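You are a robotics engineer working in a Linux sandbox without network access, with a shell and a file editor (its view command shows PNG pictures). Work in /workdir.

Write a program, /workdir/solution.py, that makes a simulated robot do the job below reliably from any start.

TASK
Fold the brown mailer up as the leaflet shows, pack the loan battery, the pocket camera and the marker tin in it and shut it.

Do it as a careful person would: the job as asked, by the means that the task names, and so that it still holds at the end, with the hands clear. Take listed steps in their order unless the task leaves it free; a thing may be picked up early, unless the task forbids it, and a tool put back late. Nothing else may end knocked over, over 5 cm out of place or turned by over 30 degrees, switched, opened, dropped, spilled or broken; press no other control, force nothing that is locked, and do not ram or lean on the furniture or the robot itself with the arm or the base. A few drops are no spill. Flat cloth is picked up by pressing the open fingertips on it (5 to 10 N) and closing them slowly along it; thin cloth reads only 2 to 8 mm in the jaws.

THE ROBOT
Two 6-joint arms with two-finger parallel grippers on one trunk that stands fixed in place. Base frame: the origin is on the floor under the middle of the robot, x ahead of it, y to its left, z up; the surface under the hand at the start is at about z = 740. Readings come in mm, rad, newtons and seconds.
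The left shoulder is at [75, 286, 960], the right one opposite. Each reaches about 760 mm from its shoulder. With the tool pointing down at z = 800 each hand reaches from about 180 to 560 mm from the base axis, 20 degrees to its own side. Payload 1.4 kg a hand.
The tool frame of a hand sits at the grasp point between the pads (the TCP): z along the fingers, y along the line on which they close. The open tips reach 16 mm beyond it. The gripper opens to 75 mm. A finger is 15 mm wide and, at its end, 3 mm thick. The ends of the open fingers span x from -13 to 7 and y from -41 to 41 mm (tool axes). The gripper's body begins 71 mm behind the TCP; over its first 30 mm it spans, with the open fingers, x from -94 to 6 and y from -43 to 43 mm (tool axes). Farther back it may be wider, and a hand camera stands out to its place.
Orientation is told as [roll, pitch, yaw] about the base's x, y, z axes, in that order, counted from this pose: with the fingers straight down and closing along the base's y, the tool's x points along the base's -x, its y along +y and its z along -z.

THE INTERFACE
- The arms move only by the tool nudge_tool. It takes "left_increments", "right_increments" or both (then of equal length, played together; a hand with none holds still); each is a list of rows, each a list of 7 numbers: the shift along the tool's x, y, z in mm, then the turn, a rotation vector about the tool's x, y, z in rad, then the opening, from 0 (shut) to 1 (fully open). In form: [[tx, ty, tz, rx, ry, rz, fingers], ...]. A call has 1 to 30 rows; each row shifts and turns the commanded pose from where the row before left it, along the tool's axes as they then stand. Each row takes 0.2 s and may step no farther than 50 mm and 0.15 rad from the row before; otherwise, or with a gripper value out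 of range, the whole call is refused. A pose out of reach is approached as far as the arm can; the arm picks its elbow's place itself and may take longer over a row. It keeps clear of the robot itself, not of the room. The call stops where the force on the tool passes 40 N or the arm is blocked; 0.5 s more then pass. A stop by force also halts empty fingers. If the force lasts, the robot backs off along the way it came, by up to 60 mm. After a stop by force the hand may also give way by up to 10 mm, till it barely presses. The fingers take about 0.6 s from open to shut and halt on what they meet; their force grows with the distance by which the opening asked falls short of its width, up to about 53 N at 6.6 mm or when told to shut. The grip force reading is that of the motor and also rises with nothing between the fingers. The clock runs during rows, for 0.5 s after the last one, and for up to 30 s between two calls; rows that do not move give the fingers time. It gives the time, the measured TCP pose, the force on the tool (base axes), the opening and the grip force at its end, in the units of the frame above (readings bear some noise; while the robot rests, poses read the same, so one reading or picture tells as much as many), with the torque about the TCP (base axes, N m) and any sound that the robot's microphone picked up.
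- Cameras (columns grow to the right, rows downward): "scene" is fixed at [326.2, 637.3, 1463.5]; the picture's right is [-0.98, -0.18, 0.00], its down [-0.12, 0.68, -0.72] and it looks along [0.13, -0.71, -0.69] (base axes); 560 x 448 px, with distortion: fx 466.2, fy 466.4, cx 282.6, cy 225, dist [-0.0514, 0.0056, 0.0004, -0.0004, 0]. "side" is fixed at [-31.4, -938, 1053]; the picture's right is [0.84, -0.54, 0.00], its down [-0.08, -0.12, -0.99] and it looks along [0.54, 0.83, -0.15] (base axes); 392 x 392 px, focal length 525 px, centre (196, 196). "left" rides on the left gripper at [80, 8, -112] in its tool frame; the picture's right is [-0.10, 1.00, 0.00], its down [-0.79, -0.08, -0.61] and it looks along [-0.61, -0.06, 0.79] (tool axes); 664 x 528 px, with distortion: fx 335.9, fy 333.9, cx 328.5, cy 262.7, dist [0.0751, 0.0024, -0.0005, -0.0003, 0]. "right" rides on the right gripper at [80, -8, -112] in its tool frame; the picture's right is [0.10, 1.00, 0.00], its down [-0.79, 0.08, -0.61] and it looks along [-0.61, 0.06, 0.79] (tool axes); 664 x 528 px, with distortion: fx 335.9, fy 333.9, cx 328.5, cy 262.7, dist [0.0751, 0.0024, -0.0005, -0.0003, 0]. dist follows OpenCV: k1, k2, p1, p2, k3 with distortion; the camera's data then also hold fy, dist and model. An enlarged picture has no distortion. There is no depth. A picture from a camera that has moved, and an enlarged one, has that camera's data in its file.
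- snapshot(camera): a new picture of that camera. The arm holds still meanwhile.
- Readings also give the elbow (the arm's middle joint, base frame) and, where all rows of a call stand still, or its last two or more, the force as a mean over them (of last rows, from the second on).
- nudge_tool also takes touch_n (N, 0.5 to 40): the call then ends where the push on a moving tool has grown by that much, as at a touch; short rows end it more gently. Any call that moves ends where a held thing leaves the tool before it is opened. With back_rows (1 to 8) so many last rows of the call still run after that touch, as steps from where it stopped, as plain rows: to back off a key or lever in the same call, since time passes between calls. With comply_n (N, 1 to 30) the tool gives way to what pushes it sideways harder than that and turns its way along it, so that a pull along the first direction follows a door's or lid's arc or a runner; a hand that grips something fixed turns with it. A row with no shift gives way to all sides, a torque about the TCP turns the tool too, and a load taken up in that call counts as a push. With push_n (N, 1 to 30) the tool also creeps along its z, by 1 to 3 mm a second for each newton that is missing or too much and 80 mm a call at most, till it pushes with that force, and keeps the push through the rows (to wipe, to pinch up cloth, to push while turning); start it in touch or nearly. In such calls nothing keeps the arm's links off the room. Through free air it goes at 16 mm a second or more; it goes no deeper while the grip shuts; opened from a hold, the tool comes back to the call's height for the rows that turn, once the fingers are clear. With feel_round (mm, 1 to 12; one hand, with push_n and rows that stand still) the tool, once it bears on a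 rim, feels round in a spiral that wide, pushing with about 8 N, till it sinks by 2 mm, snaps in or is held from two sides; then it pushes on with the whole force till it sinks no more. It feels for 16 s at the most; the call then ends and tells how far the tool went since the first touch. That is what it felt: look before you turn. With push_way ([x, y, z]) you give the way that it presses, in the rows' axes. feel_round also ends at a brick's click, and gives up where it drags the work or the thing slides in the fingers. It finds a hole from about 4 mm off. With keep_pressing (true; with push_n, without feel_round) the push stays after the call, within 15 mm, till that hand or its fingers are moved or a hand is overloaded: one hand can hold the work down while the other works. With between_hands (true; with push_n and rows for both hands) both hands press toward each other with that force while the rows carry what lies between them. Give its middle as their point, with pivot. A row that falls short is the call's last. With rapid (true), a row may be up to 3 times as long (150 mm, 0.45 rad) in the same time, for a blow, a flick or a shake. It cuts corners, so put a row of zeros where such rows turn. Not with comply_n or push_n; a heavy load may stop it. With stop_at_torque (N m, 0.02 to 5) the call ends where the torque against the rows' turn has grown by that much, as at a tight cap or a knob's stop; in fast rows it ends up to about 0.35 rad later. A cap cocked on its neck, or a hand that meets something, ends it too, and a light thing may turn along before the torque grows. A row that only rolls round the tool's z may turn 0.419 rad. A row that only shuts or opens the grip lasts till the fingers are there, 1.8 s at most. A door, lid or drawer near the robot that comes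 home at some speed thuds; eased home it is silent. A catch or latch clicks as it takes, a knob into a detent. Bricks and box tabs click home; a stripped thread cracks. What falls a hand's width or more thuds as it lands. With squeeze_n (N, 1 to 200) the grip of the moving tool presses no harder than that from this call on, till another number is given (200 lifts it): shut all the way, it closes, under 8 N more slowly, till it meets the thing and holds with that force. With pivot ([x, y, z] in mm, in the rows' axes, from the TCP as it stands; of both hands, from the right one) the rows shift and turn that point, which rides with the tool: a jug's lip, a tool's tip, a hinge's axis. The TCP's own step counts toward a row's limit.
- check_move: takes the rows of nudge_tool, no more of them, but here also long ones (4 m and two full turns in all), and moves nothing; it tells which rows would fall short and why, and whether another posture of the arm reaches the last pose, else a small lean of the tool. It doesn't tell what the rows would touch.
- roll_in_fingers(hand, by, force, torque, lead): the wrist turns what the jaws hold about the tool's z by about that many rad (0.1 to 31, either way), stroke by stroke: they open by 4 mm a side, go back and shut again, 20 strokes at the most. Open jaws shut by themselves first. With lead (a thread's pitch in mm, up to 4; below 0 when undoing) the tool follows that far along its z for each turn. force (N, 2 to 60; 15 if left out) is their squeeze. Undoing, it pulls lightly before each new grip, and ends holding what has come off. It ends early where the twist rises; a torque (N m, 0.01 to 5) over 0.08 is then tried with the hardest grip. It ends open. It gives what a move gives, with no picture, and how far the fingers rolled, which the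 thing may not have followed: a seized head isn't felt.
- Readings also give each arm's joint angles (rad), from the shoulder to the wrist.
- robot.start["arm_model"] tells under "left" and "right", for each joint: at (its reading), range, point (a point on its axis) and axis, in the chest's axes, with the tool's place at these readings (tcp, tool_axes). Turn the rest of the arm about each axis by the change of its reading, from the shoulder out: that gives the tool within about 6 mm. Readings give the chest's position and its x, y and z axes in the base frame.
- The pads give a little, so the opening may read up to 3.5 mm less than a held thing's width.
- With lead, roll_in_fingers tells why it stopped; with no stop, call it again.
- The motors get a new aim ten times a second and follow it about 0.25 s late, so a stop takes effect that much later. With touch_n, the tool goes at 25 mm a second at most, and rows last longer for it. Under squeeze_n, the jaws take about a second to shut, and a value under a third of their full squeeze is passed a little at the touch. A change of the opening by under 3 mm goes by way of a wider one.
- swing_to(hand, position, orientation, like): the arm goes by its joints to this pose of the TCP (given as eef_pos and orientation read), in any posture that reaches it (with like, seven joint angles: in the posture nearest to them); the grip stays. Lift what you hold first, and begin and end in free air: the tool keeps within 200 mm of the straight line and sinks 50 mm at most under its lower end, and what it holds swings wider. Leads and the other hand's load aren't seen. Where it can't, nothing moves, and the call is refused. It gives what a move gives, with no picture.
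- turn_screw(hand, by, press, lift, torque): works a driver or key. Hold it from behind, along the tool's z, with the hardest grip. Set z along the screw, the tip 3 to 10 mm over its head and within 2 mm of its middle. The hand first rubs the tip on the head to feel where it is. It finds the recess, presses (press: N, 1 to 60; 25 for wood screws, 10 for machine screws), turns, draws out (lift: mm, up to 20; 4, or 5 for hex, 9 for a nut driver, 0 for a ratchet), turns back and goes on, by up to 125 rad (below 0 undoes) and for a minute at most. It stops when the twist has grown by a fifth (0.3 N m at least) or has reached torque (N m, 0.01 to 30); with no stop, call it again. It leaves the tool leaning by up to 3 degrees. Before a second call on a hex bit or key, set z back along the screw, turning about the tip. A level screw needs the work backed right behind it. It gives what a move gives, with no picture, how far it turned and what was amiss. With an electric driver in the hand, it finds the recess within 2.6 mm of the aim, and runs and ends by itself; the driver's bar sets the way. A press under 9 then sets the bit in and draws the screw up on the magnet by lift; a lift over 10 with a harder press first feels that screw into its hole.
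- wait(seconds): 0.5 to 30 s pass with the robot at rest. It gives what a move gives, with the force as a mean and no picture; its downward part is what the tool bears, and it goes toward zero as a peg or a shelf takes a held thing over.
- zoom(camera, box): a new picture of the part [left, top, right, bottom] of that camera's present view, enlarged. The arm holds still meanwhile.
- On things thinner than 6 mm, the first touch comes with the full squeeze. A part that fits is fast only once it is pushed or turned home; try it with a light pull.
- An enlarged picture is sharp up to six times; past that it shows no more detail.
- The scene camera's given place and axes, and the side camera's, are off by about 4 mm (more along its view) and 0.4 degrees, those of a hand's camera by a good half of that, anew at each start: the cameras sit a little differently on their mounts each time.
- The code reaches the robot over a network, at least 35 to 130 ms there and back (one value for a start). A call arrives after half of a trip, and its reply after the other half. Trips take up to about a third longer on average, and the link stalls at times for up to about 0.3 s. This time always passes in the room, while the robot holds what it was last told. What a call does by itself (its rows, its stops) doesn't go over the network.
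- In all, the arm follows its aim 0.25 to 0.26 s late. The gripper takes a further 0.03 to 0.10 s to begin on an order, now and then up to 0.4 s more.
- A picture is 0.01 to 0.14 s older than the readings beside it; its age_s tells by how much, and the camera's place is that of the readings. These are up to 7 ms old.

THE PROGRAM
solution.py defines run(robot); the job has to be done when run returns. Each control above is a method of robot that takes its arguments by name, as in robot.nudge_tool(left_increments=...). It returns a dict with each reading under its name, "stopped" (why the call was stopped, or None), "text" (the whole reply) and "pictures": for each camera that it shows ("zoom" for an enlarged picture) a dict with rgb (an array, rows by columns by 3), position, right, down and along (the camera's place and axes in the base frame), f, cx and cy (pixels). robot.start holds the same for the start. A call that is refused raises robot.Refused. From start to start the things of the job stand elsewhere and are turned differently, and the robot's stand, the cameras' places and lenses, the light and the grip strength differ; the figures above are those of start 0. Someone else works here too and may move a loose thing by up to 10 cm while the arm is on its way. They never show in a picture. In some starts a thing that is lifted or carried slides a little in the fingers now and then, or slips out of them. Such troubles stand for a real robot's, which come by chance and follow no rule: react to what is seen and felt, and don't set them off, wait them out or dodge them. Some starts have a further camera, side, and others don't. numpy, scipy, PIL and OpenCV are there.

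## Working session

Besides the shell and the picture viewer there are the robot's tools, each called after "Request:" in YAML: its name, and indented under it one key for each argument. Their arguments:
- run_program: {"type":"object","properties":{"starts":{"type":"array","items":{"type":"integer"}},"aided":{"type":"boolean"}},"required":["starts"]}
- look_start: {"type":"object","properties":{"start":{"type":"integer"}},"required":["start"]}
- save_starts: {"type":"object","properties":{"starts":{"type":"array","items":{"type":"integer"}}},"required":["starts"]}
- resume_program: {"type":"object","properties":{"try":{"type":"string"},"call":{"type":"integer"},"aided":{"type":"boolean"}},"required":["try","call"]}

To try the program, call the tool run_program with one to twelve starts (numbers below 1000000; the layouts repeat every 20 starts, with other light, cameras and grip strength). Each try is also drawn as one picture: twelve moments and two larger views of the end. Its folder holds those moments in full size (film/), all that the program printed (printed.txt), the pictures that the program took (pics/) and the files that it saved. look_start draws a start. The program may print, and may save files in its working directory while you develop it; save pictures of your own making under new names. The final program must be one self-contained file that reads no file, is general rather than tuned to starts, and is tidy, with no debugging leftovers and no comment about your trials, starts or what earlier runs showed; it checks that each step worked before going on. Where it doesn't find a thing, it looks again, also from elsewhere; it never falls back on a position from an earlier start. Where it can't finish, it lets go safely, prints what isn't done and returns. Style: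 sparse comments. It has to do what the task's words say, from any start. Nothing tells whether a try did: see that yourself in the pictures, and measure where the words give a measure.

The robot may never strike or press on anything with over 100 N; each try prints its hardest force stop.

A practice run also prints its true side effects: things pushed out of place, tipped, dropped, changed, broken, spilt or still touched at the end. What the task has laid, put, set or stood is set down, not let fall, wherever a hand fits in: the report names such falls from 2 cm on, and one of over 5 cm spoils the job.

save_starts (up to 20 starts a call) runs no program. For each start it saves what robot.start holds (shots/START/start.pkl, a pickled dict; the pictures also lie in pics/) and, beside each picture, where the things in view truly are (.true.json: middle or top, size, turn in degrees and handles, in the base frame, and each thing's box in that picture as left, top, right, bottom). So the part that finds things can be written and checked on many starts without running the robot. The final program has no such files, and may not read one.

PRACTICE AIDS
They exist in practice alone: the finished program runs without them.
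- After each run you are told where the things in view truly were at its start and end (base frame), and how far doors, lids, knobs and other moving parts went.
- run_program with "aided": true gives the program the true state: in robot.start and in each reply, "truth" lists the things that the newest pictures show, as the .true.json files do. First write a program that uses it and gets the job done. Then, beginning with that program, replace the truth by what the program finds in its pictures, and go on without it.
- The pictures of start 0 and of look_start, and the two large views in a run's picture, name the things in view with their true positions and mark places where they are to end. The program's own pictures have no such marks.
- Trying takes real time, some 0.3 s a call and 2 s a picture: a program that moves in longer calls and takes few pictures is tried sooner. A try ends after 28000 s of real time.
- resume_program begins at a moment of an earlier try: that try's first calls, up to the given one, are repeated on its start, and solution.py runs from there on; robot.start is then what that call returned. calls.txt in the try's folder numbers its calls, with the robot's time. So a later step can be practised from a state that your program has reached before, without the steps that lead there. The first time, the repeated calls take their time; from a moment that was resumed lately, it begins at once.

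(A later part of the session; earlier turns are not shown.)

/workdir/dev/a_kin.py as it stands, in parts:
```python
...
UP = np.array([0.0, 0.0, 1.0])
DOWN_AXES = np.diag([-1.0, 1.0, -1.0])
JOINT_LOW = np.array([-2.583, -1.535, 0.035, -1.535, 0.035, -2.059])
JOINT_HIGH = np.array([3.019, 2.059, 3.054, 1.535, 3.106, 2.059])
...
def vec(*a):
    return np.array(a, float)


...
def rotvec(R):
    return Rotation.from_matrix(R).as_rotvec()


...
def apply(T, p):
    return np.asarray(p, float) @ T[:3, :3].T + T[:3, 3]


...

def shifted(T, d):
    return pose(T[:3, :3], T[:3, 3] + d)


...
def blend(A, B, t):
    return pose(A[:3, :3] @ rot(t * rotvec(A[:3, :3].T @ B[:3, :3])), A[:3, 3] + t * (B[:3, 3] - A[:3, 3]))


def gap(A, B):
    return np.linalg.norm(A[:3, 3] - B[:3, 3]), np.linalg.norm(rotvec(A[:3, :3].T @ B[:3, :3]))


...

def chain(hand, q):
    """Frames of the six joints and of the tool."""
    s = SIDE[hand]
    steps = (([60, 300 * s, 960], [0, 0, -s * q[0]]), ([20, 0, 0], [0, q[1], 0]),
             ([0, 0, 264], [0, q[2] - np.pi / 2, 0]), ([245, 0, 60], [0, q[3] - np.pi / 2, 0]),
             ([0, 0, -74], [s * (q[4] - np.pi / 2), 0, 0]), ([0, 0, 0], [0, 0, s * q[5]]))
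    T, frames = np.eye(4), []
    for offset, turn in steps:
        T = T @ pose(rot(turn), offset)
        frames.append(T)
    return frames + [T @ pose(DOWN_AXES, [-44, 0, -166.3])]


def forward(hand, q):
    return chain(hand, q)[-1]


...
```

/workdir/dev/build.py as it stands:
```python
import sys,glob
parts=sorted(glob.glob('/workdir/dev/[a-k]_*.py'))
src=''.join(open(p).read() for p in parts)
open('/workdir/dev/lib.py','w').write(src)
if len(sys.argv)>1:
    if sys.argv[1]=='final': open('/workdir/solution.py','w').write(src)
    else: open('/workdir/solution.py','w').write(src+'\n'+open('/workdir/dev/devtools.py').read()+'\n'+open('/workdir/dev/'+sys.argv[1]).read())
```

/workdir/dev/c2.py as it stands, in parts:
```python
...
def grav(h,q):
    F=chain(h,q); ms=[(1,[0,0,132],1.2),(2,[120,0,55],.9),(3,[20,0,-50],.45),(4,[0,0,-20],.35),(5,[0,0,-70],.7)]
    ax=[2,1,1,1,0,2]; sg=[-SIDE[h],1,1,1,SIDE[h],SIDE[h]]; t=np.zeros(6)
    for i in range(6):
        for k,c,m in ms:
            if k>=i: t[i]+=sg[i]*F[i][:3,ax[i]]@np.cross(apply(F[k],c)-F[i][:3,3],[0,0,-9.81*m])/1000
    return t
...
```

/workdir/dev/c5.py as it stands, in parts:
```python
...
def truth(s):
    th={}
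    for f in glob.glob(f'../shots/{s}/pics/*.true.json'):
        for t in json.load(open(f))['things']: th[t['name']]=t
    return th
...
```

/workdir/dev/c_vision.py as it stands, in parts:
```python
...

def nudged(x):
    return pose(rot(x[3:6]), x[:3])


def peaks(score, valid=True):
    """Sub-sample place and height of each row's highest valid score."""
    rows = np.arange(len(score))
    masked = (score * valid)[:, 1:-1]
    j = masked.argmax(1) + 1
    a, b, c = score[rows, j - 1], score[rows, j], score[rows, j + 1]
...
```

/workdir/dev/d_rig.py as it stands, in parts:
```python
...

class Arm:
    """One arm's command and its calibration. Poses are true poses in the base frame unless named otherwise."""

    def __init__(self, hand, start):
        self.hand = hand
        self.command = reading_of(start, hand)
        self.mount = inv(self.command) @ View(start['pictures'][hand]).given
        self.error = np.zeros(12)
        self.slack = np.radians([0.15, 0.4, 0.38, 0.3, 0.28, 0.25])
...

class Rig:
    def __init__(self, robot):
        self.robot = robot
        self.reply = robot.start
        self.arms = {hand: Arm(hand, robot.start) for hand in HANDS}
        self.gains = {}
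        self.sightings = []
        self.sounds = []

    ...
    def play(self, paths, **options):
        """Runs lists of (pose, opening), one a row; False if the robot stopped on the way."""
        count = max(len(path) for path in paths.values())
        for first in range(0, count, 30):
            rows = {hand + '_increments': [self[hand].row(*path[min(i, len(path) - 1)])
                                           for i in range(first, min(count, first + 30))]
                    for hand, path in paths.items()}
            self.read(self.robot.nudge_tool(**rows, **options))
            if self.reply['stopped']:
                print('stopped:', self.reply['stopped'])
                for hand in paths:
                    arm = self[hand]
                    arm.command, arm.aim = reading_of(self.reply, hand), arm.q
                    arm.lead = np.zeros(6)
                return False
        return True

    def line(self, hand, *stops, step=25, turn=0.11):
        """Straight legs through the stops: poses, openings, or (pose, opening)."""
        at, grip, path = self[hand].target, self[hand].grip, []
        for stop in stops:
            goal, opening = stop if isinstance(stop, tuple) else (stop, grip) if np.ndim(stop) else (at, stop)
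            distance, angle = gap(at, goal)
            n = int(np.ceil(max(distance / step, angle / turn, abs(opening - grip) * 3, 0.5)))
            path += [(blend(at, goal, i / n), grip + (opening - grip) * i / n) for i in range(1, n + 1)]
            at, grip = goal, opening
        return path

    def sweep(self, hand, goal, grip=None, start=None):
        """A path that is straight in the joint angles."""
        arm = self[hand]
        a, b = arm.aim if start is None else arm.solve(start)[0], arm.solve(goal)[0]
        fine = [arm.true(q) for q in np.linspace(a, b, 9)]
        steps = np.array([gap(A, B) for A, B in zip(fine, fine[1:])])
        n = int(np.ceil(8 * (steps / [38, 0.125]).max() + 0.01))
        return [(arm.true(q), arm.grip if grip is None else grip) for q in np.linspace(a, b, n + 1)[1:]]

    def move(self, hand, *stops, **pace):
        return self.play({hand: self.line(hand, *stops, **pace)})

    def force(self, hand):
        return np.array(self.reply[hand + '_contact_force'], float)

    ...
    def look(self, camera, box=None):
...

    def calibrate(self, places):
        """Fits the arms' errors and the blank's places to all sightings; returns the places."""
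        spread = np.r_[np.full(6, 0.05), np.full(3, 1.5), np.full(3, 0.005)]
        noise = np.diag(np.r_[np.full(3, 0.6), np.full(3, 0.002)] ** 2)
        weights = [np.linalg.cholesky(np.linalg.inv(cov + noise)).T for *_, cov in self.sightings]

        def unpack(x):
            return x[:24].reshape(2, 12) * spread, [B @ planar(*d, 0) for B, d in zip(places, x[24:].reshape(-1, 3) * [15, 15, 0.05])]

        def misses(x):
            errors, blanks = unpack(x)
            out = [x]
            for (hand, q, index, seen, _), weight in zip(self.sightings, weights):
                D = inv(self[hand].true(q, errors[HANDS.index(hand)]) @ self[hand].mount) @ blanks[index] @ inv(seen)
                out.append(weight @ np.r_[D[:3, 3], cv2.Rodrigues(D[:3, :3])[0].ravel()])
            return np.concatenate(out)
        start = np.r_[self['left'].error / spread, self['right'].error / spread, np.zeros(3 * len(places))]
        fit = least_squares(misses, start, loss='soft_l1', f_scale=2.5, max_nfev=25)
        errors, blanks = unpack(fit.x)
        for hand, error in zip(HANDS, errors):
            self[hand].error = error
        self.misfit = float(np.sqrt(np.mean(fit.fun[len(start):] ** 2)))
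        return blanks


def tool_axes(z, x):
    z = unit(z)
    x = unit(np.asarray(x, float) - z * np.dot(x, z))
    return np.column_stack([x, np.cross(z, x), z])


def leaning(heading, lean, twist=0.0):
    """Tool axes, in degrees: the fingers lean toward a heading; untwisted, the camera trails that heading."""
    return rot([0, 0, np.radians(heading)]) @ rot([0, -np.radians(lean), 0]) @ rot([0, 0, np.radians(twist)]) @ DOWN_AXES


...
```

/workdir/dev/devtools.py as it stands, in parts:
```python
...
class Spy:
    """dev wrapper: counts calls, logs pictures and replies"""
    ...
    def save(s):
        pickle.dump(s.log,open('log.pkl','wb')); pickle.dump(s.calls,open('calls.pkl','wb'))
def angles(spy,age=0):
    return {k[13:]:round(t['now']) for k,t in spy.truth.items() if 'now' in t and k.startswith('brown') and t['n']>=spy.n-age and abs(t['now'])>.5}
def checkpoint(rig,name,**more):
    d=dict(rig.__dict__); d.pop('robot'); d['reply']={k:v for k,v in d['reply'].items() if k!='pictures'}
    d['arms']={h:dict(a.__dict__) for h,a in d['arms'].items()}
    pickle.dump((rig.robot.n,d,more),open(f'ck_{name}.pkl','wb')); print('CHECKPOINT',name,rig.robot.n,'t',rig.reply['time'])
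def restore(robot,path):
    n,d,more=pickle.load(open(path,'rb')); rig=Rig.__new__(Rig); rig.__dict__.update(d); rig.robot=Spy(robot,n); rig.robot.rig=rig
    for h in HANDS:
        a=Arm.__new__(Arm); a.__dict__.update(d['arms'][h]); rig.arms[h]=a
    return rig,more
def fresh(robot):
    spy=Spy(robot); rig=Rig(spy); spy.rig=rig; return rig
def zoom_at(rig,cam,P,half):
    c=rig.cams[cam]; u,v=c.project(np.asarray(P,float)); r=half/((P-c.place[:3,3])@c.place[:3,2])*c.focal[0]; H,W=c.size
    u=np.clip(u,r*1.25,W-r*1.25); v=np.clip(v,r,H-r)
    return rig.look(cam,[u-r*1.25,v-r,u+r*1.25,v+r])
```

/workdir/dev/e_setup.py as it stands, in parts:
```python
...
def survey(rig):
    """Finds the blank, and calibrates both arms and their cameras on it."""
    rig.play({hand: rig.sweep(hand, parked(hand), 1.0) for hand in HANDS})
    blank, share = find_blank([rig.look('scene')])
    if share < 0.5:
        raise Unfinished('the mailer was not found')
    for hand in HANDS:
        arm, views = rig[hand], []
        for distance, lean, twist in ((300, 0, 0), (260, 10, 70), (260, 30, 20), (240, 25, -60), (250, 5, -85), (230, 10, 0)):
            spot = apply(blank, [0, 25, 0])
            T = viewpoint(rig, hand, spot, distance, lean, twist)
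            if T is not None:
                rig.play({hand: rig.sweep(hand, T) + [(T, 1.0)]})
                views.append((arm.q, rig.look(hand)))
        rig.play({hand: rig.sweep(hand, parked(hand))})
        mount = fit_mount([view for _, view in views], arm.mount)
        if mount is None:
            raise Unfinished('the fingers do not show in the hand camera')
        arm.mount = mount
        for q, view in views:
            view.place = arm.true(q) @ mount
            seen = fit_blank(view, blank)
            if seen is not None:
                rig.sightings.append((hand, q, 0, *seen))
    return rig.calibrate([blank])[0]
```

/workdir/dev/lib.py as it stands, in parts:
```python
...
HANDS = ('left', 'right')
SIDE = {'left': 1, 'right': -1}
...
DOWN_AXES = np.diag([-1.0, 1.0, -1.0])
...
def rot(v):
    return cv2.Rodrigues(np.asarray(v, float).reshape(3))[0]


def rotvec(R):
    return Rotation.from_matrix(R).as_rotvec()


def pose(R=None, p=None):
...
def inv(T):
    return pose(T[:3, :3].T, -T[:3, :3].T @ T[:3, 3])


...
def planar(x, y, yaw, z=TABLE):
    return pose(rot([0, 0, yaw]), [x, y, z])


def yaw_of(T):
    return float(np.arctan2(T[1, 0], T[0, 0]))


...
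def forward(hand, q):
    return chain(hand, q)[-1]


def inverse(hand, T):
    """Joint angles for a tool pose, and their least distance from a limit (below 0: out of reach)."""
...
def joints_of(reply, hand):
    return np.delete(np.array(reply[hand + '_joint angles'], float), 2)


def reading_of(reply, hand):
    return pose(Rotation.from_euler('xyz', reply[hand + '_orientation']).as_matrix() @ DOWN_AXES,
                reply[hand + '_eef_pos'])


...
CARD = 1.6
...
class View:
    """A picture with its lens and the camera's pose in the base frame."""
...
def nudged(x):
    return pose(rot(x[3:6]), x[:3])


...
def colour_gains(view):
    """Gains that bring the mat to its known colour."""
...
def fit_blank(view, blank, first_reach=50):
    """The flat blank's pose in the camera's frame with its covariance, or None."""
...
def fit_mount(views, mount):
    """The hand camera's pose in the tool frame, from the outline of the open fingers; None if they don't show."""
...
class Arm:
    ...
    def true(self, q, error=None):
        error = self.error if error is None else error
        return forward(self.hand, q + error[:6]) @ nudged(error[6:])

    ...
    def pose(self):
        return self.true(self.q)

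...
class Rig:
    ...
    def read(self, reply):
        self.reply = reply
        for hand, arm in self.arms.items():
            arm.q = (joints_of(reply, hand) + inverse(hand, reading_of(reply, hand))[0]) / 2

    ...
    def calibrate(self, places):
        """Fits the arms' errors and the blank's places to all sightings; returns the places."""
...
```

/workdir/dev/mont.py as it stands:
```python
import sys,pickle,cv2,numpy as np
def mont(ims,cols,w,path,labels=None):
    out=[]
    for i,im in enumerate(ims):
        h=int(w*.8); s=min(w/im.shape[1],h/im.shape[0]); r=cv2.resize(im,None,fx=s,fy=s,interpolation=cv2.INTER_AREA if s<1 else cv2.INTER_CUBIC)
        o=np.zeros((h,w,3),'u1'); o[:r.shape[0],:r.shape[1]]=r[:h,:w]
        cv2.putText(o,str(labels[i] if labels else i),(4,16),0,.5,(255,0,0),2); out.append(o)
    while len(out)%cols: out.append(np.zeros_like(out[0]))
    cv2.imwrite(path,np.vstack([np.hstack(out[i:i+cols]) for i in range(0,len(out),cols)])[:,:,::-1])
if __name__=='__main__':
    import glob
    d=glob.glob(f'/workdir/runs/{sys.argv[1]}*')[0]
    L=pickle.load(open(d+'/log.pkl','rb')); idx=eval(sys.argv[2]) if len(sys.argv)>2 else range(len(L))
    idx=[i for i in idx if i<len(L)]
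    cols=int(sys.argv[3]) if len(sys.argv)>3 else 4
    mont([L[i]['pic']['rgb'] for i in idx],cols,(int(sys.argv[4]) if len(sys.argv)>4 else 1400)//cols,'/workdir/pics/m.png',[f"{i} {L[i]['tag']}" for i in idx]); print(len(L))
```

```bash
cd /workdir/dev; cat > off.py <<'E'
import sys; sys.path.insert(0,'/workdir/dev')
exec(open('/workdir/dev/lib.py').read()); exec(open('/workdir/dev/devtools.py').read())
import glob
from mont import mont
class Fake:
    start={}; Refused=Exception
def rundir(r): return sorted(glob.glob(f'/workdir/runs/{r}*'))[0]
def load(r,name): return restore(Fake(),f'{rundir(r)}/ck_{name}.pkl')
def logs(r): return pickle.load(open(rundir(r)+'/log.pkl','rb'))
def calls(r): return pickle.load(open(rundir(r)+'/calls.pkl','rb'))
E
cat > t3.py <<'E'
from off import *
rig,m=load('005','cal'); B=m['B']
for e in logs('005')[:14:3]: print(e['n'],e['cam'],[(t['centre'],t['yaw']) for t in e['truth'] if t['name']=='brown mailer'])
for h,q,i,T,c in rig.sightings:
    A=rig[h].true(q)@rig[h].mount@T; A0=forward(h,q)@rig[h].mount@T; print(h,A[:3,3],np.degrees(rotvec(A[:3,:3])),A0[:3,3],np.degrees(rotvec(A0[:3,:3])),np.degrees(q))
for k in range(2):
    B=rig.calibrate([planar(395,-2,np.radians(-111))])[0]; print(B[:3,3],np.degrees(yaw_of(B)),rig.misfit)
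    for h in HANDS: print(np.degrees(rig[h].error[:6]),rig[h].error[6:9],np.degrees(rig[h].error[9:]))
E
python3 t3.py
```

```text
2 scene [([395.0, -2.0, 741.0], -111.0)]
8 left [([395.0, -2.0, 741.0], -111.0)]
14 left [([395.0, -2.0, 741.0], -111.0)]
21 right [([395.0, -2.0, 741.0], -111.0)]
27 right [([395.0, -2.0, 741.0], -111.0)]
left [405.6  10.4 739.8] [  -0.    0. -109.] [392.5  -5.1 741.4] [  -1.5   -0.6 -114.4] [41.1 45.6 56.4 73.1 90.1  1.3]
left [405.3  10.6 740. ] [  -0.1    0.  -108.7] [392.4  -4.3 742.4] [  -1.2   -1.  -114.2] [35.9 38.5 77.9 53.7 89.2 66.3]
left [405.1   9.3 739.7] [  -0.    -0.1 -108.9] [392.7  -4.6 741.1] [   0.4   -0.2 -114.6] [ 39.   18.  116.4  15.6  90.   19.5]
left [404.4   9.5 740.3] [  -0.1    0.1 -109.1] [393.9  -5.1 741.6] [   0.2    0.2 -114.6] [ 46.   24.1 111.8  19.7  92.7 -54.3]
left [406.8  11.2 741.1] [   0.1    0.1 -109. ] [396.1  -4.5 742.2] [  -1.    -0.3 -114.3] [ 44.9  40.9  75.7  58.5  90.3 -79.9]
left [406.3  10.9 739.6] [   0.1    0.  -108.9] [395.6  -2.1 741.2] [  -1.    -0.4 -114.4] [40.8 47.  68.8 54.  89.9  1.1]
right [406.    9.4 740.4] [  -0.1    0.2 -108.9] [385.1 -25.  740.3] [  -6.6    1.3 -109. ] [40.3 44.4 58.8 72.2 89.7  1.2]
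right [405.4  11.1 741.1] [  -0.1    0.1 -108.7] [390.7 -23.  735.9] [  -6.3    0.1 -108.7] [ 44.   34.1  86.1  49.9  90.9 -65.3]
right [405.9   9.5 739.5] [   0.1   -0.1 -109.2] [391.4 -23.6 725.4] [  -6.3   -0.7 -108.9] [ 42.5  16.9 119.4  13.9  91.6 -17.1]
right [406.1  11.  738.8] [  -0.1   -0.  -109.1] [387.9 -18.2 729.6] [  -6.2    1.  -108.6] [ 34.3  24.7 109.4  21.1  87.9  55.5]
right [405.9  10.6 739.8] [   0.     0.  -109.1] [386.1 -18.4 740.6] [  -6.     2.1 -109.1] [34.6 44.3 70.  61.  89.6 80.2]
right [404.3  10.4 740.5] [   0.1    0.1 -108.6] [389.7 -22.4 740.1] [  -6.4    1.  -108.6] [40.3 45.8 71.6 53.  90.5  1. ]
[405.6  10.3 740. ] -108.91287594167511 0.8709355230952935
[-1.7  0.2  0.1  0.2  1.5  3.5] [-0.8  0.4  0. ] [-0.1 -0.2 -0. ]
[ 2.6  0.2 -0.5 -4.7  1.8  2.2] [-0.5 -0.  -0.4] [-0.  -0.3  0. ]
[405.6  10.3 740. ] -108.91295867695776 0.8709348023224075
[-1.7  0.2  0.1  0.2  1.5  3.5] [-0.8  0.4  0. ] [-0.1 -0.2 -0. ]
[ 2.6  0.2 -0.5 -4.7  1.8  2.2] [-0.5 -0.  -0.4] [-0.  -0.3  0. ]
```

```bash
cd /workdir/dev; cat > t4.py <<'E'
from off import *
from c2b import grav
sets={}
for run in ('004_start1','004_start16'):
    L=[e for e in logs(run) if e['cam'] in HANDS]; m=[t for t in L[0]['truth'] if t['name']=='brown mailer'][0]; B=planar(*m['centre'][:2],np.radians(m['yaw'])); S=[]; mounts={}
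    for h in HANDS:
        E=[e for e in L if e['cam']==h]; g=colour_gains(View(E[1]['pic'])); V=[View(e['pic'],gains=g) for e in E]
        mounts[h]=fit_mount(V[1::2],inv(reading_of(E[0]['reply'],h))@V[0].given)
        for e,v in zip(E,V):
            f=fit_blank(v,B); q=(joints_of(e['reply'],h)+inverse(h,reading_of(e['reply'],h))[0])/2
            if f: S.append((h,q,*f,inverse(h,e['cmd'][h])[0]-q))
    sets[run]=(S,mounts,B)
rig,_=load('005','cal'); sets['s7']=([(h,q,T,c,0*q) for h,q,i,T,c in rig.sightings],{h:rig[h].mount for h in HANDS},planar(395,-2,np.radians(-111)))
pickle.dump(sets,open('sets.pkl','wb'))
E
sed -n '1,8p' c2.py > c2b.py; python3 t4.py; cat > t5.py <<'E'
from off import *
from c2b import grav
np.set_printoptions(precision=2)
sets=pickle.load(open('sets.pkl','rb'))
def fk(h,q,y,use,sg):
    s=SIDE[h]; q=q+y[:6]*.05+('g' in use)*y[12:18]*.004*grav(h,q)+('b' in use)*y[18:24]*.002*np.tanh(sg/.002)+('s' in use)*y[24:30]*.01*(q-[.6,.7,1.4,.9,1.57,0])
    Ls=y[30:34]*2*('l' in use); b=y[34:40]*[3,3,3,.01,.01,.01]*[*['p' in use]*3,*['r' in use]*3]; tw=y[40:44]*.005*('t' in use)
    T=pose(None,[60,300*s,960])@nudged(b)
    for o,t in (([0,0,0],[0,0,-s*q[0]]),([20+Ls[0],0,0],[0,q[1],0]),([0,0,264+Ls[1]],[0,q[2]-np.pi/2,0]),([245+Ls[2],0,60],[0,q[3]-np.pi/2,0]),([0,0,-74+Ls[3]],[s*(q[4]-np.pi/2),0,0]),([0,0,0],[0,0,s*q[5]])): T=T@pose(rot(t),o)
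    return T@pose(DOWN_AXES,[-44,0,-166.3])@nudged(y[6:12]*[1.5,1.5,1.5,.005,.005,.005])
for name,(S,M,B) in sets.items():
  W=[np.linalg.cholesky(np.linalg.inv(c+np.diag(np.r_[[.4]*3,[.0015]*3]**2))).T for _,_,_,c,_ in S]
  for use in ('','g','b','s','l','p','r','gbslpr'):
    def res(x):
        Bx=B@planar(x[0]*.4,x[1]*.4,x[2]*.005,0); r=[x]
        for (h,q,T,c,sg),w in zip(S,W):
            D=inv(fk(h,q,x[3:].reshape(2,-1)[HANDS.index(h)],use,sg)@M[h])@Bx@inv(T); r.append(w@np.r_[D[:3,3],cv2.Rodrigues(D[:3,:3])[0].ravel()])
        return np.concatenate(r)
    f=least_squares(res,np.zeros(3+88),max_nfev=5); print(name,use,len(S),'cost %.0f'%(2*f.cost),end=' | ')
  print()
  for y in f.x[3:].reshape(2,-1): print('  o',np.degrees(y[:6]*.05),'tool',y[6:12],'\n    g',y[12:18],'b',y[18:24],'s',y[24:30],'\n    l',y[30:34],'base',y[34:40])
E
time python3 t5.py
```

```text
004_start1  28 cost 562 | 004_start1 g 28 cost 442 | 004_start1 b 28 cost 421 | 004_start1 s 28 cost 396 | 004_start1 l 28 cost 367 | 004_start1 p 28 cost 320 | 004_start1 r 28 cost 331 | 004_start1 gbslpr 28 cost 90 | 
  o [ 0.38  0.67 -0.38  1.25  1.88 -0.48] tool [-0.34 -0.19  0.91 -0.13 -0.32  0.04] 
    g [ 0.   -0.05  0.38  1.22  0.09 -0.  ] b [-1.25 -0.07 -0.05  0.1   0.02 -0.13] s [-0.03  0.26 -0.1  -0.18 -0.3  -0.06] 
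    l [-0.1   0.52  0.56  0.15] base [ 1.28 -0.52 -0.22  0.79 -1.2  -0.02]
  o [ 0.6  -1.35 -0.16 -1.55  1.42 -0.23] tool [-0.67  0.04 -0.27 -0.56  0.06 -0.01] 
    g [-0.    0.31  0.21  0.64  0.02 -0.  ] b [-0.64 -0.17 -0.25 -0.14 -0.09 -0.29] s [-0.14 -0.04  0.16 -0.27 -0.01 -0.09] 
    l [-0.38  0.23 -0.19 -0.53] base [-1.66  0.46 -0.71 -1.06  0.19  0.05]
004_start16  28 cost 746 | 004_start16 g 28 cost 573 | 004_start16 b 28 cost 620 | 004_start16 s 28 cost 477 | 004_start16 l 28 cost 537 | 004_start16 p 28 cost 484 | 004_start16 r 28 cost 566 | 004_start16 gbslpr 28 cost 146 | 
  o [-0.12 -0.25 -1.2  -0.06 -1.17 -5.38] tool [-1.06 -0.1   0.09 -0.36  0.05  0.21] 
    g [-0.    0.5   1.18  0.78  0.1   0.  ] b [-1.05 -0.35 -0.15 -0.22 -0.11 -0.61] s [-0.49 -0.37  0.66 -0.19 -0.37  0.03] 
    l [-0.25 -0.33  0.51  0.03] base [ 0.07 -0.34  0.11  0.61 -1.76  0.01]
  o [ 1.13  0.32 -0.81  2.01  4.2  -2.54] tool [-0.82  0.21  0.55 -0.33  0.02 -0.13] 
    g [0.   0.25 0.68 1.76 0.3  0.  ] b [-0.39 -0.21  0.14  0.42 -0.4   0.05] s [-0.32  0.02  0.01 -0.91 -0.47 -0.15] 
    l [-0.72 -0.55  0.35 -0.43] base [ 2.75  1.35 -0.37  0.88 -1.37  0.08]
s7  12 cost 354 | s7 g 12 cost 213 | s7 b 12 cost 354 | s7 s 12 cost 187 | s7 l 12 cost 164 | s7 p 12 cost 140 | s7 r 12 cost 330 | s7 gbslpr 12 cost 89 | 
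  o [0.19 0.58 0.14 0.06 1.38 3.64] tool [-0.67  0.38  0.08 -0.61 -0.77 -0.15] 
    g [ 0.   -0.11 -0.24  0.06 -0.09  0.  ] b [-0. -0. -0.  0. -0.  0.] s [-0.69  0.01  0.    0.14  0.52 -0.11] 
    l [-0.26 -0.04  0.08  0.28] base [-0.43 -0.24  0.33  0.28  0.14  0.01]
  o [ 1.29 -2.14  1.12 -5.    1.08  2.98] tool [-0.74 -0.22  0.32  0.27 -1.12  0.13] 
    g [ 0.    0.51 -0.02  0.04  0.02  0.  ] b [-0. -0. -0.  0. -0. -0.] s [ 0.45  0.3   0.44 -0.02 -0.16 -0.3 ] 
    l [-1.34 -0.39 -1.17 -0.52] base [-3.08  0.25 -0.52 -1.07 -1.21  0.09]
real	2m31.147s
user	2m38.995s
sys	0m0.090s
```

```bash
cd /workdir/dev; python3 - <<'E'
s=open('a_kin.py').read()
s=s.replace('''def chain(hand, q):
    """Frames of the six joints and of the tool."""
    s = SIDE[hand]
    steps = (([60, 300 * s, 960], [0, 0, -s * q[0]]), ([20, 0, 0], [0, q[1], 0]),
             ([0, 0, 264], [0, q[2] - np.pi / 2, 0]), ([245, 0, 60], [0, q[3] - np.pi / 2, 0]),
             ([0, 0, -74], [s * (q[4] - np.pi / 2), 0, 0]), ([0, 0, 0], [0, 0, s * q[5]]))
    T, frames = np.eye(4), []
    for offset, turn in steps:
        T = T @ pose(rot(turn), offset)
        frames.append(T)
    return frames + [T @ pose(DOWN_AXES, [-44, 0, -166.3])]


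def forward(hand, q):
    return chain(hand, q)[-1]
''','''def joint_axes(hand):
    s = SIDE[hand]
    return np.array([[0, 0, -s], [0, 1, 0], [0, 1, 0], [0, 1, 0], [s, 0, 0], [0, 0, s]], float)


def chain(hand, q, base=np.zeros(6), longer=(0, 0)):
    """Frames of the six joints and of the tool."""
    offsets = ([0, 0, 0], [20, 0, 0], [0, 0, 264 + longer[0]], [245 + longer[1], 0, 60], [0, 0, -74], [0, 0, 0])
    T, frames = shifted(nudged(base), [60, 300 * SIDE[hand], 960]), []
    for offset, turn in zip(offsets, joint_axes(hand) * (q - JOINT_ZERO)[:, None]):
        T = T @ pose(rot(turn), offset)
        frames.append(T)
    return frames + [T @ pose(DOWN_AXES, [-44, 0, -166.3])]


def forward(hand, q):
    return chain(hand, q)[-1]


def jacobian(hand, q, point):
    """How a point of the tool moves with each joint, in mm a radian."""
    frames = chain(hand, q)
    at = apply(frames[-1], point)
    return np.column_stack([np.cross(F[:3, :3] @ axis, at - F[:3, 3]) for F, axis in zip(frames, joint_axes(hand))])


def weight_torques(q):
    """Rough torques of the arm's own weight, in N m."""
    forearm, wrist = q[1] + q[2] - np.pi / 2, q[1] + q[2] + q[3] - np.pi
    hand = -1.3 * np.sin(wrist) + 0.1 * np.cos(wrist)
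    elbow = hand + 4.7 * np.cos(forearm) + 1.3 * np.sin(forearm)
    return vec(0, elbow + 7.8 * np.sin(q[1]), elbow, hand, -0.55 * np.cos(wrist) * (q[4] - np.pi / 2), 0)
''')
s=s.replace('''def shifted(T, d):''','''def nudged(x):
    return pose(rot(x[3:6]), x[:3])


def difference(T):
    return np.r_[T[:3, 3], cv2.Rodrigues(T[:3, :3])[0].ravel()]


def shifted(T, d):''')
s=s.replace('''JOINT_LOW =''','''JOINT_ZERO = np.array([0, 0, 1, 1, 1, 0]) * np.pi / 2
STIFFNESS = np.array([80.0, 80, 80, 10, 10, 10])
JOINT_LOW =''')
s=s.replace('''    return Rotation.from_matrix(R).as_rotvec()''','''    return Rotation.from_matrix(R).as_rotvec()''')
open('a_kin.py','w').write(s)
s=open('c_vision.py').read()
s=s.replace('''def nudged(x):
    return pose(rot(x[3:6]), x[:3])


''','')
open('c_vision.py','w').write(s)
s=open('d_rig.py').read()
a=s.index('class Arm:'); b=s.index('class Rig:')
s=s[:a]+'''# An arm's errors: joint offsets, tool, base, link lengths, sag under its weight, play in the first joint.
ERROR_SPREAD = np.r_[[0.02, 0.02, 0.02, 0.05, 0.05, 0.05], [1.5] * 3, [0.004] * 3, [5, 5, 3, 0.008, 0.008, 1e-4], [1.5] * 2,
                     [0.001, 0.002, 0.004, 0.004], 0.001]
ERROR_USUAL = np.r_[np.zeros(6), -1, np.zeros(13), [0.0005, 0.002, 0.004, 0.001], -0.0015]
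TIP = vec(0, 0, 15.6)


class Arm:
    """One arm's command and its calibration. Poses are true poses in the base frame unless named otherwise."""

    def __init__(self, hand, start):
        self.hand = hand
        self.command = reading_of(start, hand)
        self.mount = inv(self.command) @ View(start['pictures'][hand]).given
        self.error = ERROR_USUAL.copy()
        self.slack = np.radians([0.15, 0.4, 0.38, 0.3, 0.28, 0.25])
        self.lead = np.zeros(6)
        self.trim = np.zeros(6)
        self.aim = self.q = joints_of(start, hand)
        self.grip = 1.0
        self.push = np.zeros(3)

    def true(self, q, error=None, way=0.0):
        e = self.error if error is None else error
        sag = np.r_[e[24] * way, e[20:24] * (weight_torques(q) - [0, 9, 4, 0, 0, 0])[1:5], 0]
        return chain(self.hand, q + e[:6] + sag, e[12:18], e[18:20])[-1] @ nudged(e[6:12])

    def solve(self, T):
        """Joint readings for a pose, and their margin to the limits."""
        q = inverse(self.hand, T)[0] - self.error[:6]
        for _ in range(3):
            q, margin = inverse(self.hand, T @ inv(self.true(q)) @ forward(self.hand, q))
        return q, margin

    @property
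    def way(self):
        return self.lead[0] / self.slack[0]

    @property
    def pose(self):
        return self.true(self.q, way=self.way)

    @property
    def target(self):
        return self.true(self.aim)

    def row(self, T, grip, push):
        """The nudge row to a pose. Each joint's aim leads by its friction, and by what the push at the tips needs."""
        q = self.solve(T)[0]
        self.lead = np.clip(self.lead + 2 * (q - self.aim), -self.slack, self.slack)
        give = push @ jacobian(self.hand, q, TIP) / 1000 / STIFFNESS
        command = forward(self.hand, np.clip(q + self.lead + self.trim + give, JOINT_LOW, JOINT_HIGH))
        step = inv(self.command) @ command
        shift, turn = step[:3, 3], rotvec(step[:3, :3])
        share = min(1.0, 49 / (np.linalg.norm(shift) + 1e-9), 0.148 / (np.linalg.norm(turn) + 1e-9))
        self.command = self.command @ pose(rot(share * turn), share * shift)
        self.aim, self.grip, self.push = q, grip, push
        return [float(x) for x in (*(share * shift), *(share * turn), np.clip(grip, 0, 1))]


'''+s[b:]
a=s.index('    def line(self'); b=s.index('    def sweep')
s=s[:a]+'''    def line(self, hand, *stops, step=25, turn=0.11):
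        """Straight legs through the stops. A stop is a pose, an opening, a push, or a tuple of those."""
        arm = self[hand]
        now, path = [arm.grip, arm.push, arm.target], []
        for stop in stops:
            new = list(now)
            for part in stop if isinstance(stop, tuple) else (stop,):
                new[np.ndim(part)] = part
            distance, angle = gap(now[2], new[2])
            n = int(np.ceil(max(distance / step, angle / turn, abs(new[0] - now[0]) * 3, np.linalg.norm(new[1] - now[1]) / 4, 0.5)))
            path += [(blend(now[2], new[2], t), now[0] + (new[0] - now[0]) * t, now[1] + (new[1] - now[1]) * t)
                     for t in np.arange(1, n + 1) / n]
            now = new
        return path

'''+s[b:]
s=s.replace("arm.grip if grip is None else grip) for q in","arm.grip if grip is None else grip, FREE) for q in")
s=s.replace("TIP = vec(0, 0, 15.6)","TIP = vec(0, 0, 15.6)\nFREE = np.zeros(3)")
s=s.replace("lists of (pose, opening), one","lists of (pose, opening, push), one")
s=s.replace("arm.lead = np.zeros(6)\n                return","arm.lead, arm.push = np.zeros(6), FREE\n                return")
a=s.index('    def calibrate'); b=s.index('def tool_axes')
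s=s[:a]+'''    def calibrate(self, places, spreads):
        """Fits the arms' errors and the blank's places to all sightings; returns the places."""
        n = len(ERROR_SPREAD)
        noise = np.diag(np.r_[np.full(3, 0.4), np.full(3, 0.0015)] ** 2)

        def place(index, y):
            return places[index] @ planar(*(y * spreads[index] * [1, 1, 0.002]), 0)

        def miss(sighting, y):
            hand, q, way, index, seen, _ = sighting
            camera = self[hand].true(q, ERROR_USUAL + y[:n] * ERROR_SPREAD, way) @ self[hand].mount
            return difference(inv(camera) @ place(index, y[n:]) @ inv(seen))
        x = np.r_[np.concatenate([(self[hand].error - ERROR_USUAL) / ERROR_SPREAD for hand in HANDS]), np.zeros(3 * len(places))]
        for turn in range(5):
            normal, slope, sizes = np.eye(len(x)), x.copy(), []
            for sighting in self.sightings:
                own = np.r_[HANDS.index(sighting[0]) * n + np.arange(n), 2 * n + 3 * sighting[3] + np.arange(3)]
                r = miss(sighting, x[own])
                J = np.column_stack([miss(sighting, x[own] + d) - r for d in 0.01 * np.eye(n + 3)]) / 0.01
                weight = np.linalg.inv(sighting[5] + noise)
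                sizes.append(np.sqrt(r @ weight @ r / 6))
                weight /= 1 + (sizes[-1] / 3) ** 2 if turn > 1 else 1
                normal[np.ix_(own, own)] += J.T @ weight @ J
                slope[own] += J.T @ weight @ r
            x -= np.linalg.solve(normal, slope)
        for hand, y in zip(HANDS, x[:2 * n].reshape(2, n)):
            self[hand].error = ERROR_USUAL + y * ERROR_SPREAD
        self.misfit = float(np.median(sizes))
        return [place(i, y) for i, y in enumerate(x[2 * n:].reshape(-1, 3))]

    def learn_friction(self, hand, samples):
        """Takes the joints' friction and the command's offset from (lead, lag) pairs of free moves."""
        arm = self[hand]
        ways, lags = (np.array(x) for x in zip(*samples))
        for j in range(6):
            A = np.column_stack([ways[:, j], np.ones(len(ways))])
            more, offset = np.linalg.solve(A.T @ A + np.diag([1.5, 0.5]), A.T @ lags[:, j])
            arm.slack[j] = np.clip(arm.slack[j] + more, 0.001, 0.02)
            arm.trim[j] += offset


'''+s[b:]
open('d_rig.py','w').write(s)
s=open('e_setup.py').read()
s=s.replace("arm, views = rig[hand], []","arm, views, lags = rig[hand], [], []")
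s=s.replace('''                rig.play({hand: rig.sweep(hand, T) + [(T, 1.0)]})
                views.append((arm.q, rig.look(hand)))''','''                rig.play({hand: rig.sweep(hand, T) + [(T, 1.0, FREE)]})
                views.append((arm.q, arm.way, rig.look(hand)))
                lags.append((arm.lead / arm.slack, arm.aim - arm.q))''')
s=s.replace("[view for _, view in views]","[view for *_, view in views]").replace("for q, view in views:","for q, way, view in views:").replace("(hand, q, 0, *seen)","(hand, q, way, 0, *seen)")
s=s.replace("        arm.mount = mount\n","        arm.mount = mount\n        rig.learn_friction(hand, lags)\n").replace("rig.calibrate([blank])","rig.calibrate([blank], [6.0])")
open('e_setup.py','w').write(s)
E
cat >> devtools.py <<'E'
def tip_pose(R,p,at=TIP): return pose(R,np.asarray(p,float)-R@np.asarray(at,float))
def setup_cams(rig):
    rig.cams={}
    for c in ('scene','side'):
        if c in rig.robot.start['pictures']:
            v=View(rig.robot.start['pictures'][c]); v.size=v.rgb.shape[:2]; v.rgb=None; rig.cams[c]=v
def peek(rig,cam,tag='',P=None,half=110):
    rig.robot.tag=tag; v=rig.look(cam) if P is None else zoom_at(rig,cam,P,half); print('  ',rig.robot.n,tag,angles(rig.robot)); return v
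E
cat > x1.py <<'E'
def run(robot):
    rig=fresh(robot); spy=rig.robot; setup_cams(rig)
    try:
        B=survey(rig)
        m=spy.truth['brown mailer']
        print(len(rig.sightings),rig.misfit,B[:3,3],np.degrees(yaw_of(B)),m['centre'],m['yaw'])
        for h in HANDS: print(np.degrees(rig[h].slack)*10,np.degrees(rig[h].trim)*10)
        checkpoint(rig,'cal',B=B)
        # right holds, left lifts the left inner wall edge
        yaw=np.degrees(yaw_of(B))
        H=tip_pose(leaning(45,20),apply(B,[30,0,CARD]),[6,0,15.6])
        R=leaning(yaw,25); u=B[:3,0]
        def P(uu,z): return tip_pose(R,apply(B,[uu,0,z]),[6,0,15.6])
        print(rig['right'].solve(H),rig['left'].solve(P(-215,0)))
        rig.play({'right':rig.sweep('right',shifted(H,[0,0,40]),0),'left':rig.sweep('left',P(-215,40),0)})
        rig.play({'right':rig.line('right',H,vec(0,0,-14),step=10),'left':rig.line('left',P(-215,0),vec(0,0,-1),step=10)})
        def rep(t): print(t,'L',apply(inv(B),apply(rig['left'].pose,[6,0,15.6])),rig.force('left')@B[:3,:3],'R',apply(inv(B),apply(rig['right'].pose,[6,0,15.6])),rig.force('right'),angles(spy),spy.truth['brown mailer']['centre'])
        rep('down'); peek(rig,'left')
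        rig.move('left',P(-203,0),u*3-UP,step=4); rep('edge'); peek(rig,'left'); checkpoint(rig,'edge',B=B)
        for a in (5,10,20,30,40):
            r=np.radians(a); L=107.6
            rig.move('left',(P(-95.7-L*np.cos(r),L*np.sin(r)),3*(u*np.cos(r)-UP*np.sin(r))),step=4); rep(a); peek(rig,'left')
        rig.move('left',(P(-230,80),FREE)); rep('off'); peek(rig,'left')
    finally: spy.save()
E
python3 build.py x1.py; python3 -c "
from off import *
rig,m=load('005','cal')
rig.sightings=[(h,q,0,i,T,c) for h,q,i,T,c in rig.sightings]
for h in HANDS: rig[h].error=ERROR_USUAL.copy()
t=time.time();B=rig.calibrate([planar(396,6,np.radians(-112))],[6.])[0]; print(B[:3,3],np.degrees(yaw_of(B)),rig.misfit,time.time()-t)
T=pose(leaning(20,30),[400,0,800]); print(gap(rig['right'].true(rig['right'].solve(T)[0]),T))
"
```

```text
[401.9   1.4 740. ] -110.6531587031325 1.033380064389767 0.20847845077514648
(np.float64(0.002628308620748187), np.float64(1.4965873739444413e-05))
```

Request:
run_program:
  starts: [7]
  aided: true

```text
start 7: the program crashed; ended at 42 s after 28 calls; force stops 0; side effects: none; picture: runs/006_start7/film.png
truly, at the start (base frame, mm): brown mailer middle [395.0, -2.0, 741.0], turned -111.0 degrees; loan battery middle [515.0, 233.0, 753.0], turned 94.0 degrees; brown mailer inside top [398.0, -3.0, 742.0], turned -111.0 degrees; pocket camera middle [550.0, -244.0, 754.0], turned 24.0 degrees; marker tin middle [474.0, -214.0, 752.0], turned -76.0 degrees; marker block middle [359.0, -495.0, 752.0], turned 82.0 degrees; brown mailer front wall middle [323.0, 26.0, 741.0], turned to 0.0 degrees (shut 90.0, open 0.0); brown mailer left front ear middle [366.0, 133.0, 741.0], turned to -0.0 degrees (shut 90.0, open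 0.0); marker block middle [359.0, -595.0, 752.0], turned 6.0 degrees; brown mailer right front ear middle [283.0, -82.0, 741.0], turned to -0.0 degrees (shut 90.0, open 0.0); marker block middle [414.0, -395.0, 752.0], turned 96.0 degrees; brown mailer left outer wall middle [439.0, 112.0, 741.0], turned to -0.0 degrees (shut 90.0, open 0.0); brown mailer left wall top middle [449.0, 138.0, 741.0], turned to -0.0 degrees (shut 90.0, open 0.0); brown mailer left inner wall middle [459.0, 164.0, 741.0], turned to 0.0 degrees (shut 90.0, open 0.0); marker block middle [359.0, -695.0, 752.0], turned -6.0 degrees; brown mailer right outer wall middle [350.0, -115.0, 741.0], turned to -0.0 degrees (shut 90.0, open 0.0)
truly, at the end (base frame, mm): brown mailer middle [395.0, -2.0, 741.0], turned -111.0 degrees; loan battery middle [515.0, 233.0, 753.0], turned 94.0 degrees; brown mailer inside top [398.0, -3.0, 742.0], turned -111.0 degrees; pocket camera middle [550.0, -244.0, 754.0], turned 24.0 degrees; marker tin middle [474.0, -214.0, 752.0], turned -76.0 degrees; marker block middle [414.0, -395.0, 752.0], turned 96.0 degrees; new filter middle [414.0, 425.0, 747.0], turned -90.0 degrees; marker block middle [359.0, -495.0, 752.0], turned 82.0 degrees; brown mailer right inner wall middle [330.0, -167.0, 741.0], turned to 0.0 degrees (shut 90.0, open 0.0); brown mailer right wall top middle [340.0, -142.0, 741.0], turned to -0.0 degrees (shut 90.0, open 0.0); marker block middle [494.0, -395.0, 752.0], turned -174.0 degrees; brown mailer left front ear middle [366.0, 133.0, 741.0], turned to -0.0 degrees (shut 90.0, open 0.0); brown mailer right outer wall middle [350.0, -115.0, 741.0], turned to -0.0 degrees (shut 90.0, open 0.0); brown mailer right back ear middle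 [423.0, -137.0, 741.0], turned to 0.0 degrees (shut 90.0, open 0.0); brown mailer left inner wall middle [459.0, 164.0, 741.0], turned to 0.0 degrees (shut 90.0, open 0.0); brown mailer right front ear middle [283.0, -82.0, 741.0], turned to -0.0 degrees (shut 90.0, open 0.0)
truly, parts that move: brown mailer front wall turns from 90 (shut) to 0 (open) degrees: 0 at the start, 0 to 0 on the way, 0 at the end; brown mailer left front ear turns from 90 (shut) to 0 (open) degrees: -0 at the start, -0 to -0 on the way, -0 at the end; brown mailer right front ear turns from 90 (shut) to 0 (open) degrees: -0 at the start, -0 to -0 on the way, -0 at the end; brown mailer left outer wall turns from 90 (shut) to 0 (open) degrees: -0 at the start, -0 to -0 on the way, -0 at the end; brown mailer left wall top turns from 90 (shut) to 0 (open) degrees: -0 at the start, -0 to -0 on the way, -0 at the end; brown mailer left inner wall turns from 90 (shut) to 0 (open) degrees: 0 at the start, 0 to 0 on the way, 0 at the end; brown mailer right outer wall turns from 90 (shut) to 0 (open) degrees: -0 at the start, -0 to -0 on the way, -0 at the end; brown mailer right inner wall turns from 90 (shut) to 0 (open) degrees: 0 at the start, 0 to 0 on the way, 0 at the end
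12 0.5654544257091179 [404.    1.2 740. ] -110.58846429314887 [395.0, -2.0, 741.0] -111.0
[1.7 3.8 4.2 3.4 0.8 2.6] [-0.2 -0.9  1.2 -0.3 -0.1  0.4]
[0.8 3.6 2.6 2.4 1.9 3.1] [-0.2 -0.4 -0.  -0.9 -0.1 -0.6]
Traceback (most recent call last):
  File "solution.py", line 696, in run
    checkpoint(rig,'cal',B=B)
    ~~~~~~~~~~^^^^^^^^^^^^^^^
  File "solution.py", line 668, in checkpoint
    pickle.dump((rig.robot.n,d,more),open(f'ck_{name}.pkl','wb')); print('CHECKPOINT',name,rig.robot.n,'t',rig.reply['time'])
    ~~~~~~~~~~~^^^^^^^^^^^^^^^^^^^^^^^^^^^^^^^^^^^^^^^^^^^^^^^^^^
_pickle.PicklingError: Can't pickle <class '<run_path>.View'>: import of module '<run_path>' failed
```

```bash
cd /workdir/dev; python3 - <<'E'
s=open('devtools.py').read()
a=s.index('def checkpoint'); b=s.index('def fresh')
s=s[:a]+'''def freeze(o):
    if type(o).__name__ in ('Arm','View','Mailer','Item'): return ('@',type(o).__name__,freeze(o.__dict__))
    if type(o).__name__ in ('Rig','Spy'): return ('@@',)
    if isinstance(o,dict): return {k:freeze(v) for k,v in o.items() if k!='pictures'}
    if isinstance(o,(list,tuple)): return type(o)(freeze(v) for v in o)
    return o
def thaw(o,rig):
    if isinstance(o,tuple) and len(o) and isinstance(o[0],str) and o[0]=='@':
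        c=globals()[o[1]]; x=c.__new__(c); x.__dict__.update(thaw(o[2],rig)); return x
    if isinstance(o,tuple) and len(o) and isinstance(o[0],str) and o[0]=='@@': return rig
    if isinstance(o,dict): return {k:thaw(v,rig) for k,v in o.items()}
    if isinstance(o,(list,tuple)): return type(o)(thaw(v,rig) for v in o)
    return o
def checkpoint(rig,name,**more):
    pickle.dump((rig.robot.n,freeze(rig.__dict__),freeze(more)),open(f'ck_{name}.pkl','wb')); print('CK',name,rig.robot.n,'t',rig.reply['time'])
def restore(robot,path):
    import glob
    if ':' in path: r,nm=path.split(':'); path=sorted(glob.glob(f'/workdir/runs/{r}*'))[0]+f'/ck_{nm}.pkl'
    n,d,more=pickle.load(open(path,'rb')); rig=Rig.__new__(Rig); rig.__dict__.update(thaw(d,rig)); rig.robot=Spy(robot,n); rig.robot.rig=rig
    return rig,thaw(more,rig)
'''+s[b:]
open('devtools.py','w').write(s)
E
python3 build.py x1.py
```

```text
(no output)
```

Request:
run_program:
  starts: [7]
  aided: true

```text
start 7: the program ran to its end; ended at 59 s after 45 calls; force stops 0; side effects: kit box is still touched; picture: runs/007_start7/film.png
truly, at the start (base frame, mm): brown mailer middle [395.0, -2.0, 741.0], turned -111.0 degrees; loan battery middle [515.0, 233.0, 753.0], turned 94.0 degrees; brown mailer inside top [398.0, -3.0, 742.0], turned -111.0 degrees; pocket camera middle [550.0, -244.0, 754.0], turned 24.0 degrees; marker tin middle [474.0, -214.0, 752.0], turned -76.0 degrees; marker block middle [359.0, -495.0, 752.0], turned 82.0 degrees; brown mailer front wall middle [323.0, 26.0, 741.0], turned to 0.0 degrees (shut 90.0, open 0.0); brown mailer left front ear middle [366.0, 133.0, 741.0], turned to -0.0 degrees (shut 90.0, open 0.0); marker block middle [359.0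, -595.0, 752.0], turned 6.0 degrees; brown mailer right front ear middle [283.0, -82.0, 741.0], turned to -0.0 degrees (shut 90.0, open 0.0); marker block middle [414.0, -395.0, 752.0], turned 96.0 degrees; brown mailer left outer wall middle [439.0, 112.0, 741.0], turned to -0.0 degrees (shut 90.0, open 0.0); brown mailer left wall top middle [449.0, 138.0, 741.0], turned to -0.0 degrees (shut 90.0, open 0.0); brown mailer left inner wall middle [459.0, 164.0, 741.0], turned to 0.0 degrees (shut 90.0, open 0.0); marker block middle [359.0, -695.0, 752.0], turned -6.0 degrees; brown mailer right outer wall middle [350.0, -115.0, 741.0], turned to -0.0 degrees (shut 90.0, open 0.0)
truly, at the end (base frame, mm): brown mailer middle [395.0, -2.0, 741.0], turned -111.0 degrees; loan battery middle [515.0, 233.0, 753.0], turned 94.0 degrees; brown mailer inside top [398.0, -3.0, 742.0], turned -111.0 degrees; pocket camera middle [550.0, -244.0, 754.0], turned 24.0 degrees; marker tin middle [474.0, -214.0, 752.0], turned -76.0 degrees; brown mailer front wall middle [323.0, 26.0, 741.0], turned to 0.0 degrees (shut 90.0, open 0.0); brown mailer back wall middle [467.0, -30.0, 741.0], turned to 0.0 degrees (shut 90.0, open 0.0); brown mailer right outer wall middle [350.0, -115.0, 741.0], turned to 0.0 degrees (shut 90.0, open 0.0); brown mailer left inner wall middle [459.0, 164.0, 741.0], turned to -0.2 degrees (shut 90.0, open 0.0); brown mailer right front ear middle [283.0, -82.0, 741.0], turned to 0.0 degrees (shut 90.0, open 0.0); brown mailer right back ear middle [423.0, -137.0, 741.0], turned to 0.0 degrees (shut 90.0, open 0.0); brown mailer right wall top middle [340.0, -142.0, 741.0], turned to -0.0 degrees (shut 90.0, open 0.0); brown mailer left wall top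 middle [449.0, 138.0, 741.0], turned to -0.2 degrees (shut 90.0, open 0.0); brown mailer left outer wall middle [439.0, 112.0, 741.0], turned to 0.2 degrees (shut 90.0, open 0.0); brown mailer right inner wall middle [330.0, -167.0, 741.0], turned to -0.0 degrees (shut 90.0, open 0.0); brown mailer lid middle [537.0, -57.0, 741.0], turned to -0.0 degrees (shut 90.0, open 0.0)
truly, parts that move: brown mailer front wall turns from 90 (shut) to 0 (open) degrees: 0 at the start, 0 to 0 on the way, 0 at the end; brown mailer left front ear turns from 90 (shut) to 0 (open) degrees: -0 at the start, -0 to -0 on the way, 0 at the end; brown mailer right front ear turns from 90 (shut) to 0 (open) degrees: -0 at the start, -0 to -0 on the way, 0 at the end; brown mailer left outer wall turns from 90 (shut) to 0 (open) degrees: -0 at the start, -0 to 0.2 on the way, 0.2 at the end; brown mailer left wall top turns from 90 (shut) to 0 (open) degrees: -0 at the start, -0.2 to -0 on the way, -0.2 at the end; brown mailer left inner wall turns from 90 (shut) to 0 (open) degrees: 0 at the start, -0.2 to 0 on the way, -0.2 at the end; brown mailer right outer wall turns from 90 (shut) to 0 (open) degrees: -0 at the start, -0 to -0 on the way, 0 at the end; brown mailer right inner wall turns from 90 (shut) to 0 (open) degrees: 0 at the start, 0 to 0 on the way, -0 at the end
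12 0.561096131223446 [403.9   1.4 740. ] -110.7165367350059 [395.0, -2.0, 741.0] -111.0
[1.7 3.  1.9 0.9 1.9 2.7] [-0.3 -0.  -0.2  0.2  0.3 -0.3]
[0.8 2.7 1.5 1.6 1.8 2.9] [ 0.1  0.2 -1.  -0.3  0.6 -0. ]
CK cal 28 t 42.2
(array([ 0.7,  0.7,  1.7,  0.4,  1.5, -0.2]), np.float64(1.1263073534013148)) (array([ 0.2,  0.9,  1.5,  0.9,  1.1, -1.8]), np.float64(0.20921704885648174))
down L [-215.5   -2.1    0.4] [ 0.4 -0.8  0.8] R [34.2 -0.1  1.2] [-1.9 -1.2 15.4] {} [395.0, -2.0, 741.0]
   31  {}
edge L [-206.3   -2.2    1.4] [-4.  -0.4  1.4] R [33.9 -0.5  1.2] [-1. -1. 16.] {} [395.0, -2.0, 741.0]
   33  {}
CK edge 33 t 50.7
5 L [-188.3   -4.6    7.6] [-0.6 -0.3  0.2] R [33.8 -0.7  1.2] [ 0.  -1.4 16.3] {} [395.0, -2.0, 741.0]
   35  {}
10 L [-187.5   -3.3   17. ] [-1.   1.7 -0.7] R [33.8 -0.7  1.2] [-1.2 -1.4 16.9] {} [395.0, -2.0, 741.0]
   37  {}
20 L [-185.1   -4.2   33.5] [ 0.1  0.3 -0.4] R [33.8 -0.7  1.2] [-1.2 -0.4 15.2] {} [395.0, -2.0, 741.0]
   39  {}
30 L [-178.5   -4.6   49.3] [ 0.1  0.4 -0.7] R [33.8 -0.7  1.2] [-0.9 -1.7 15.5] {} [395.0, -2.0, 741.0]
   41  {}
40 L [-166.6   -4.5   64.1] [-0.5  0.5 -1.6] R [33.8 -0.7  1.2] [-1.7 -0.7 16. ] {} [395.0, -2.0, 741.0]
   43  {}
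off L [-229.2    1.2   79.7] [ 0.9 -1.3 -0.9] R [33.8 -0.7  1.2] [-1.5 -2.4 16.8] {} [395.0, -2.0, 741.0]
   45  {}
```

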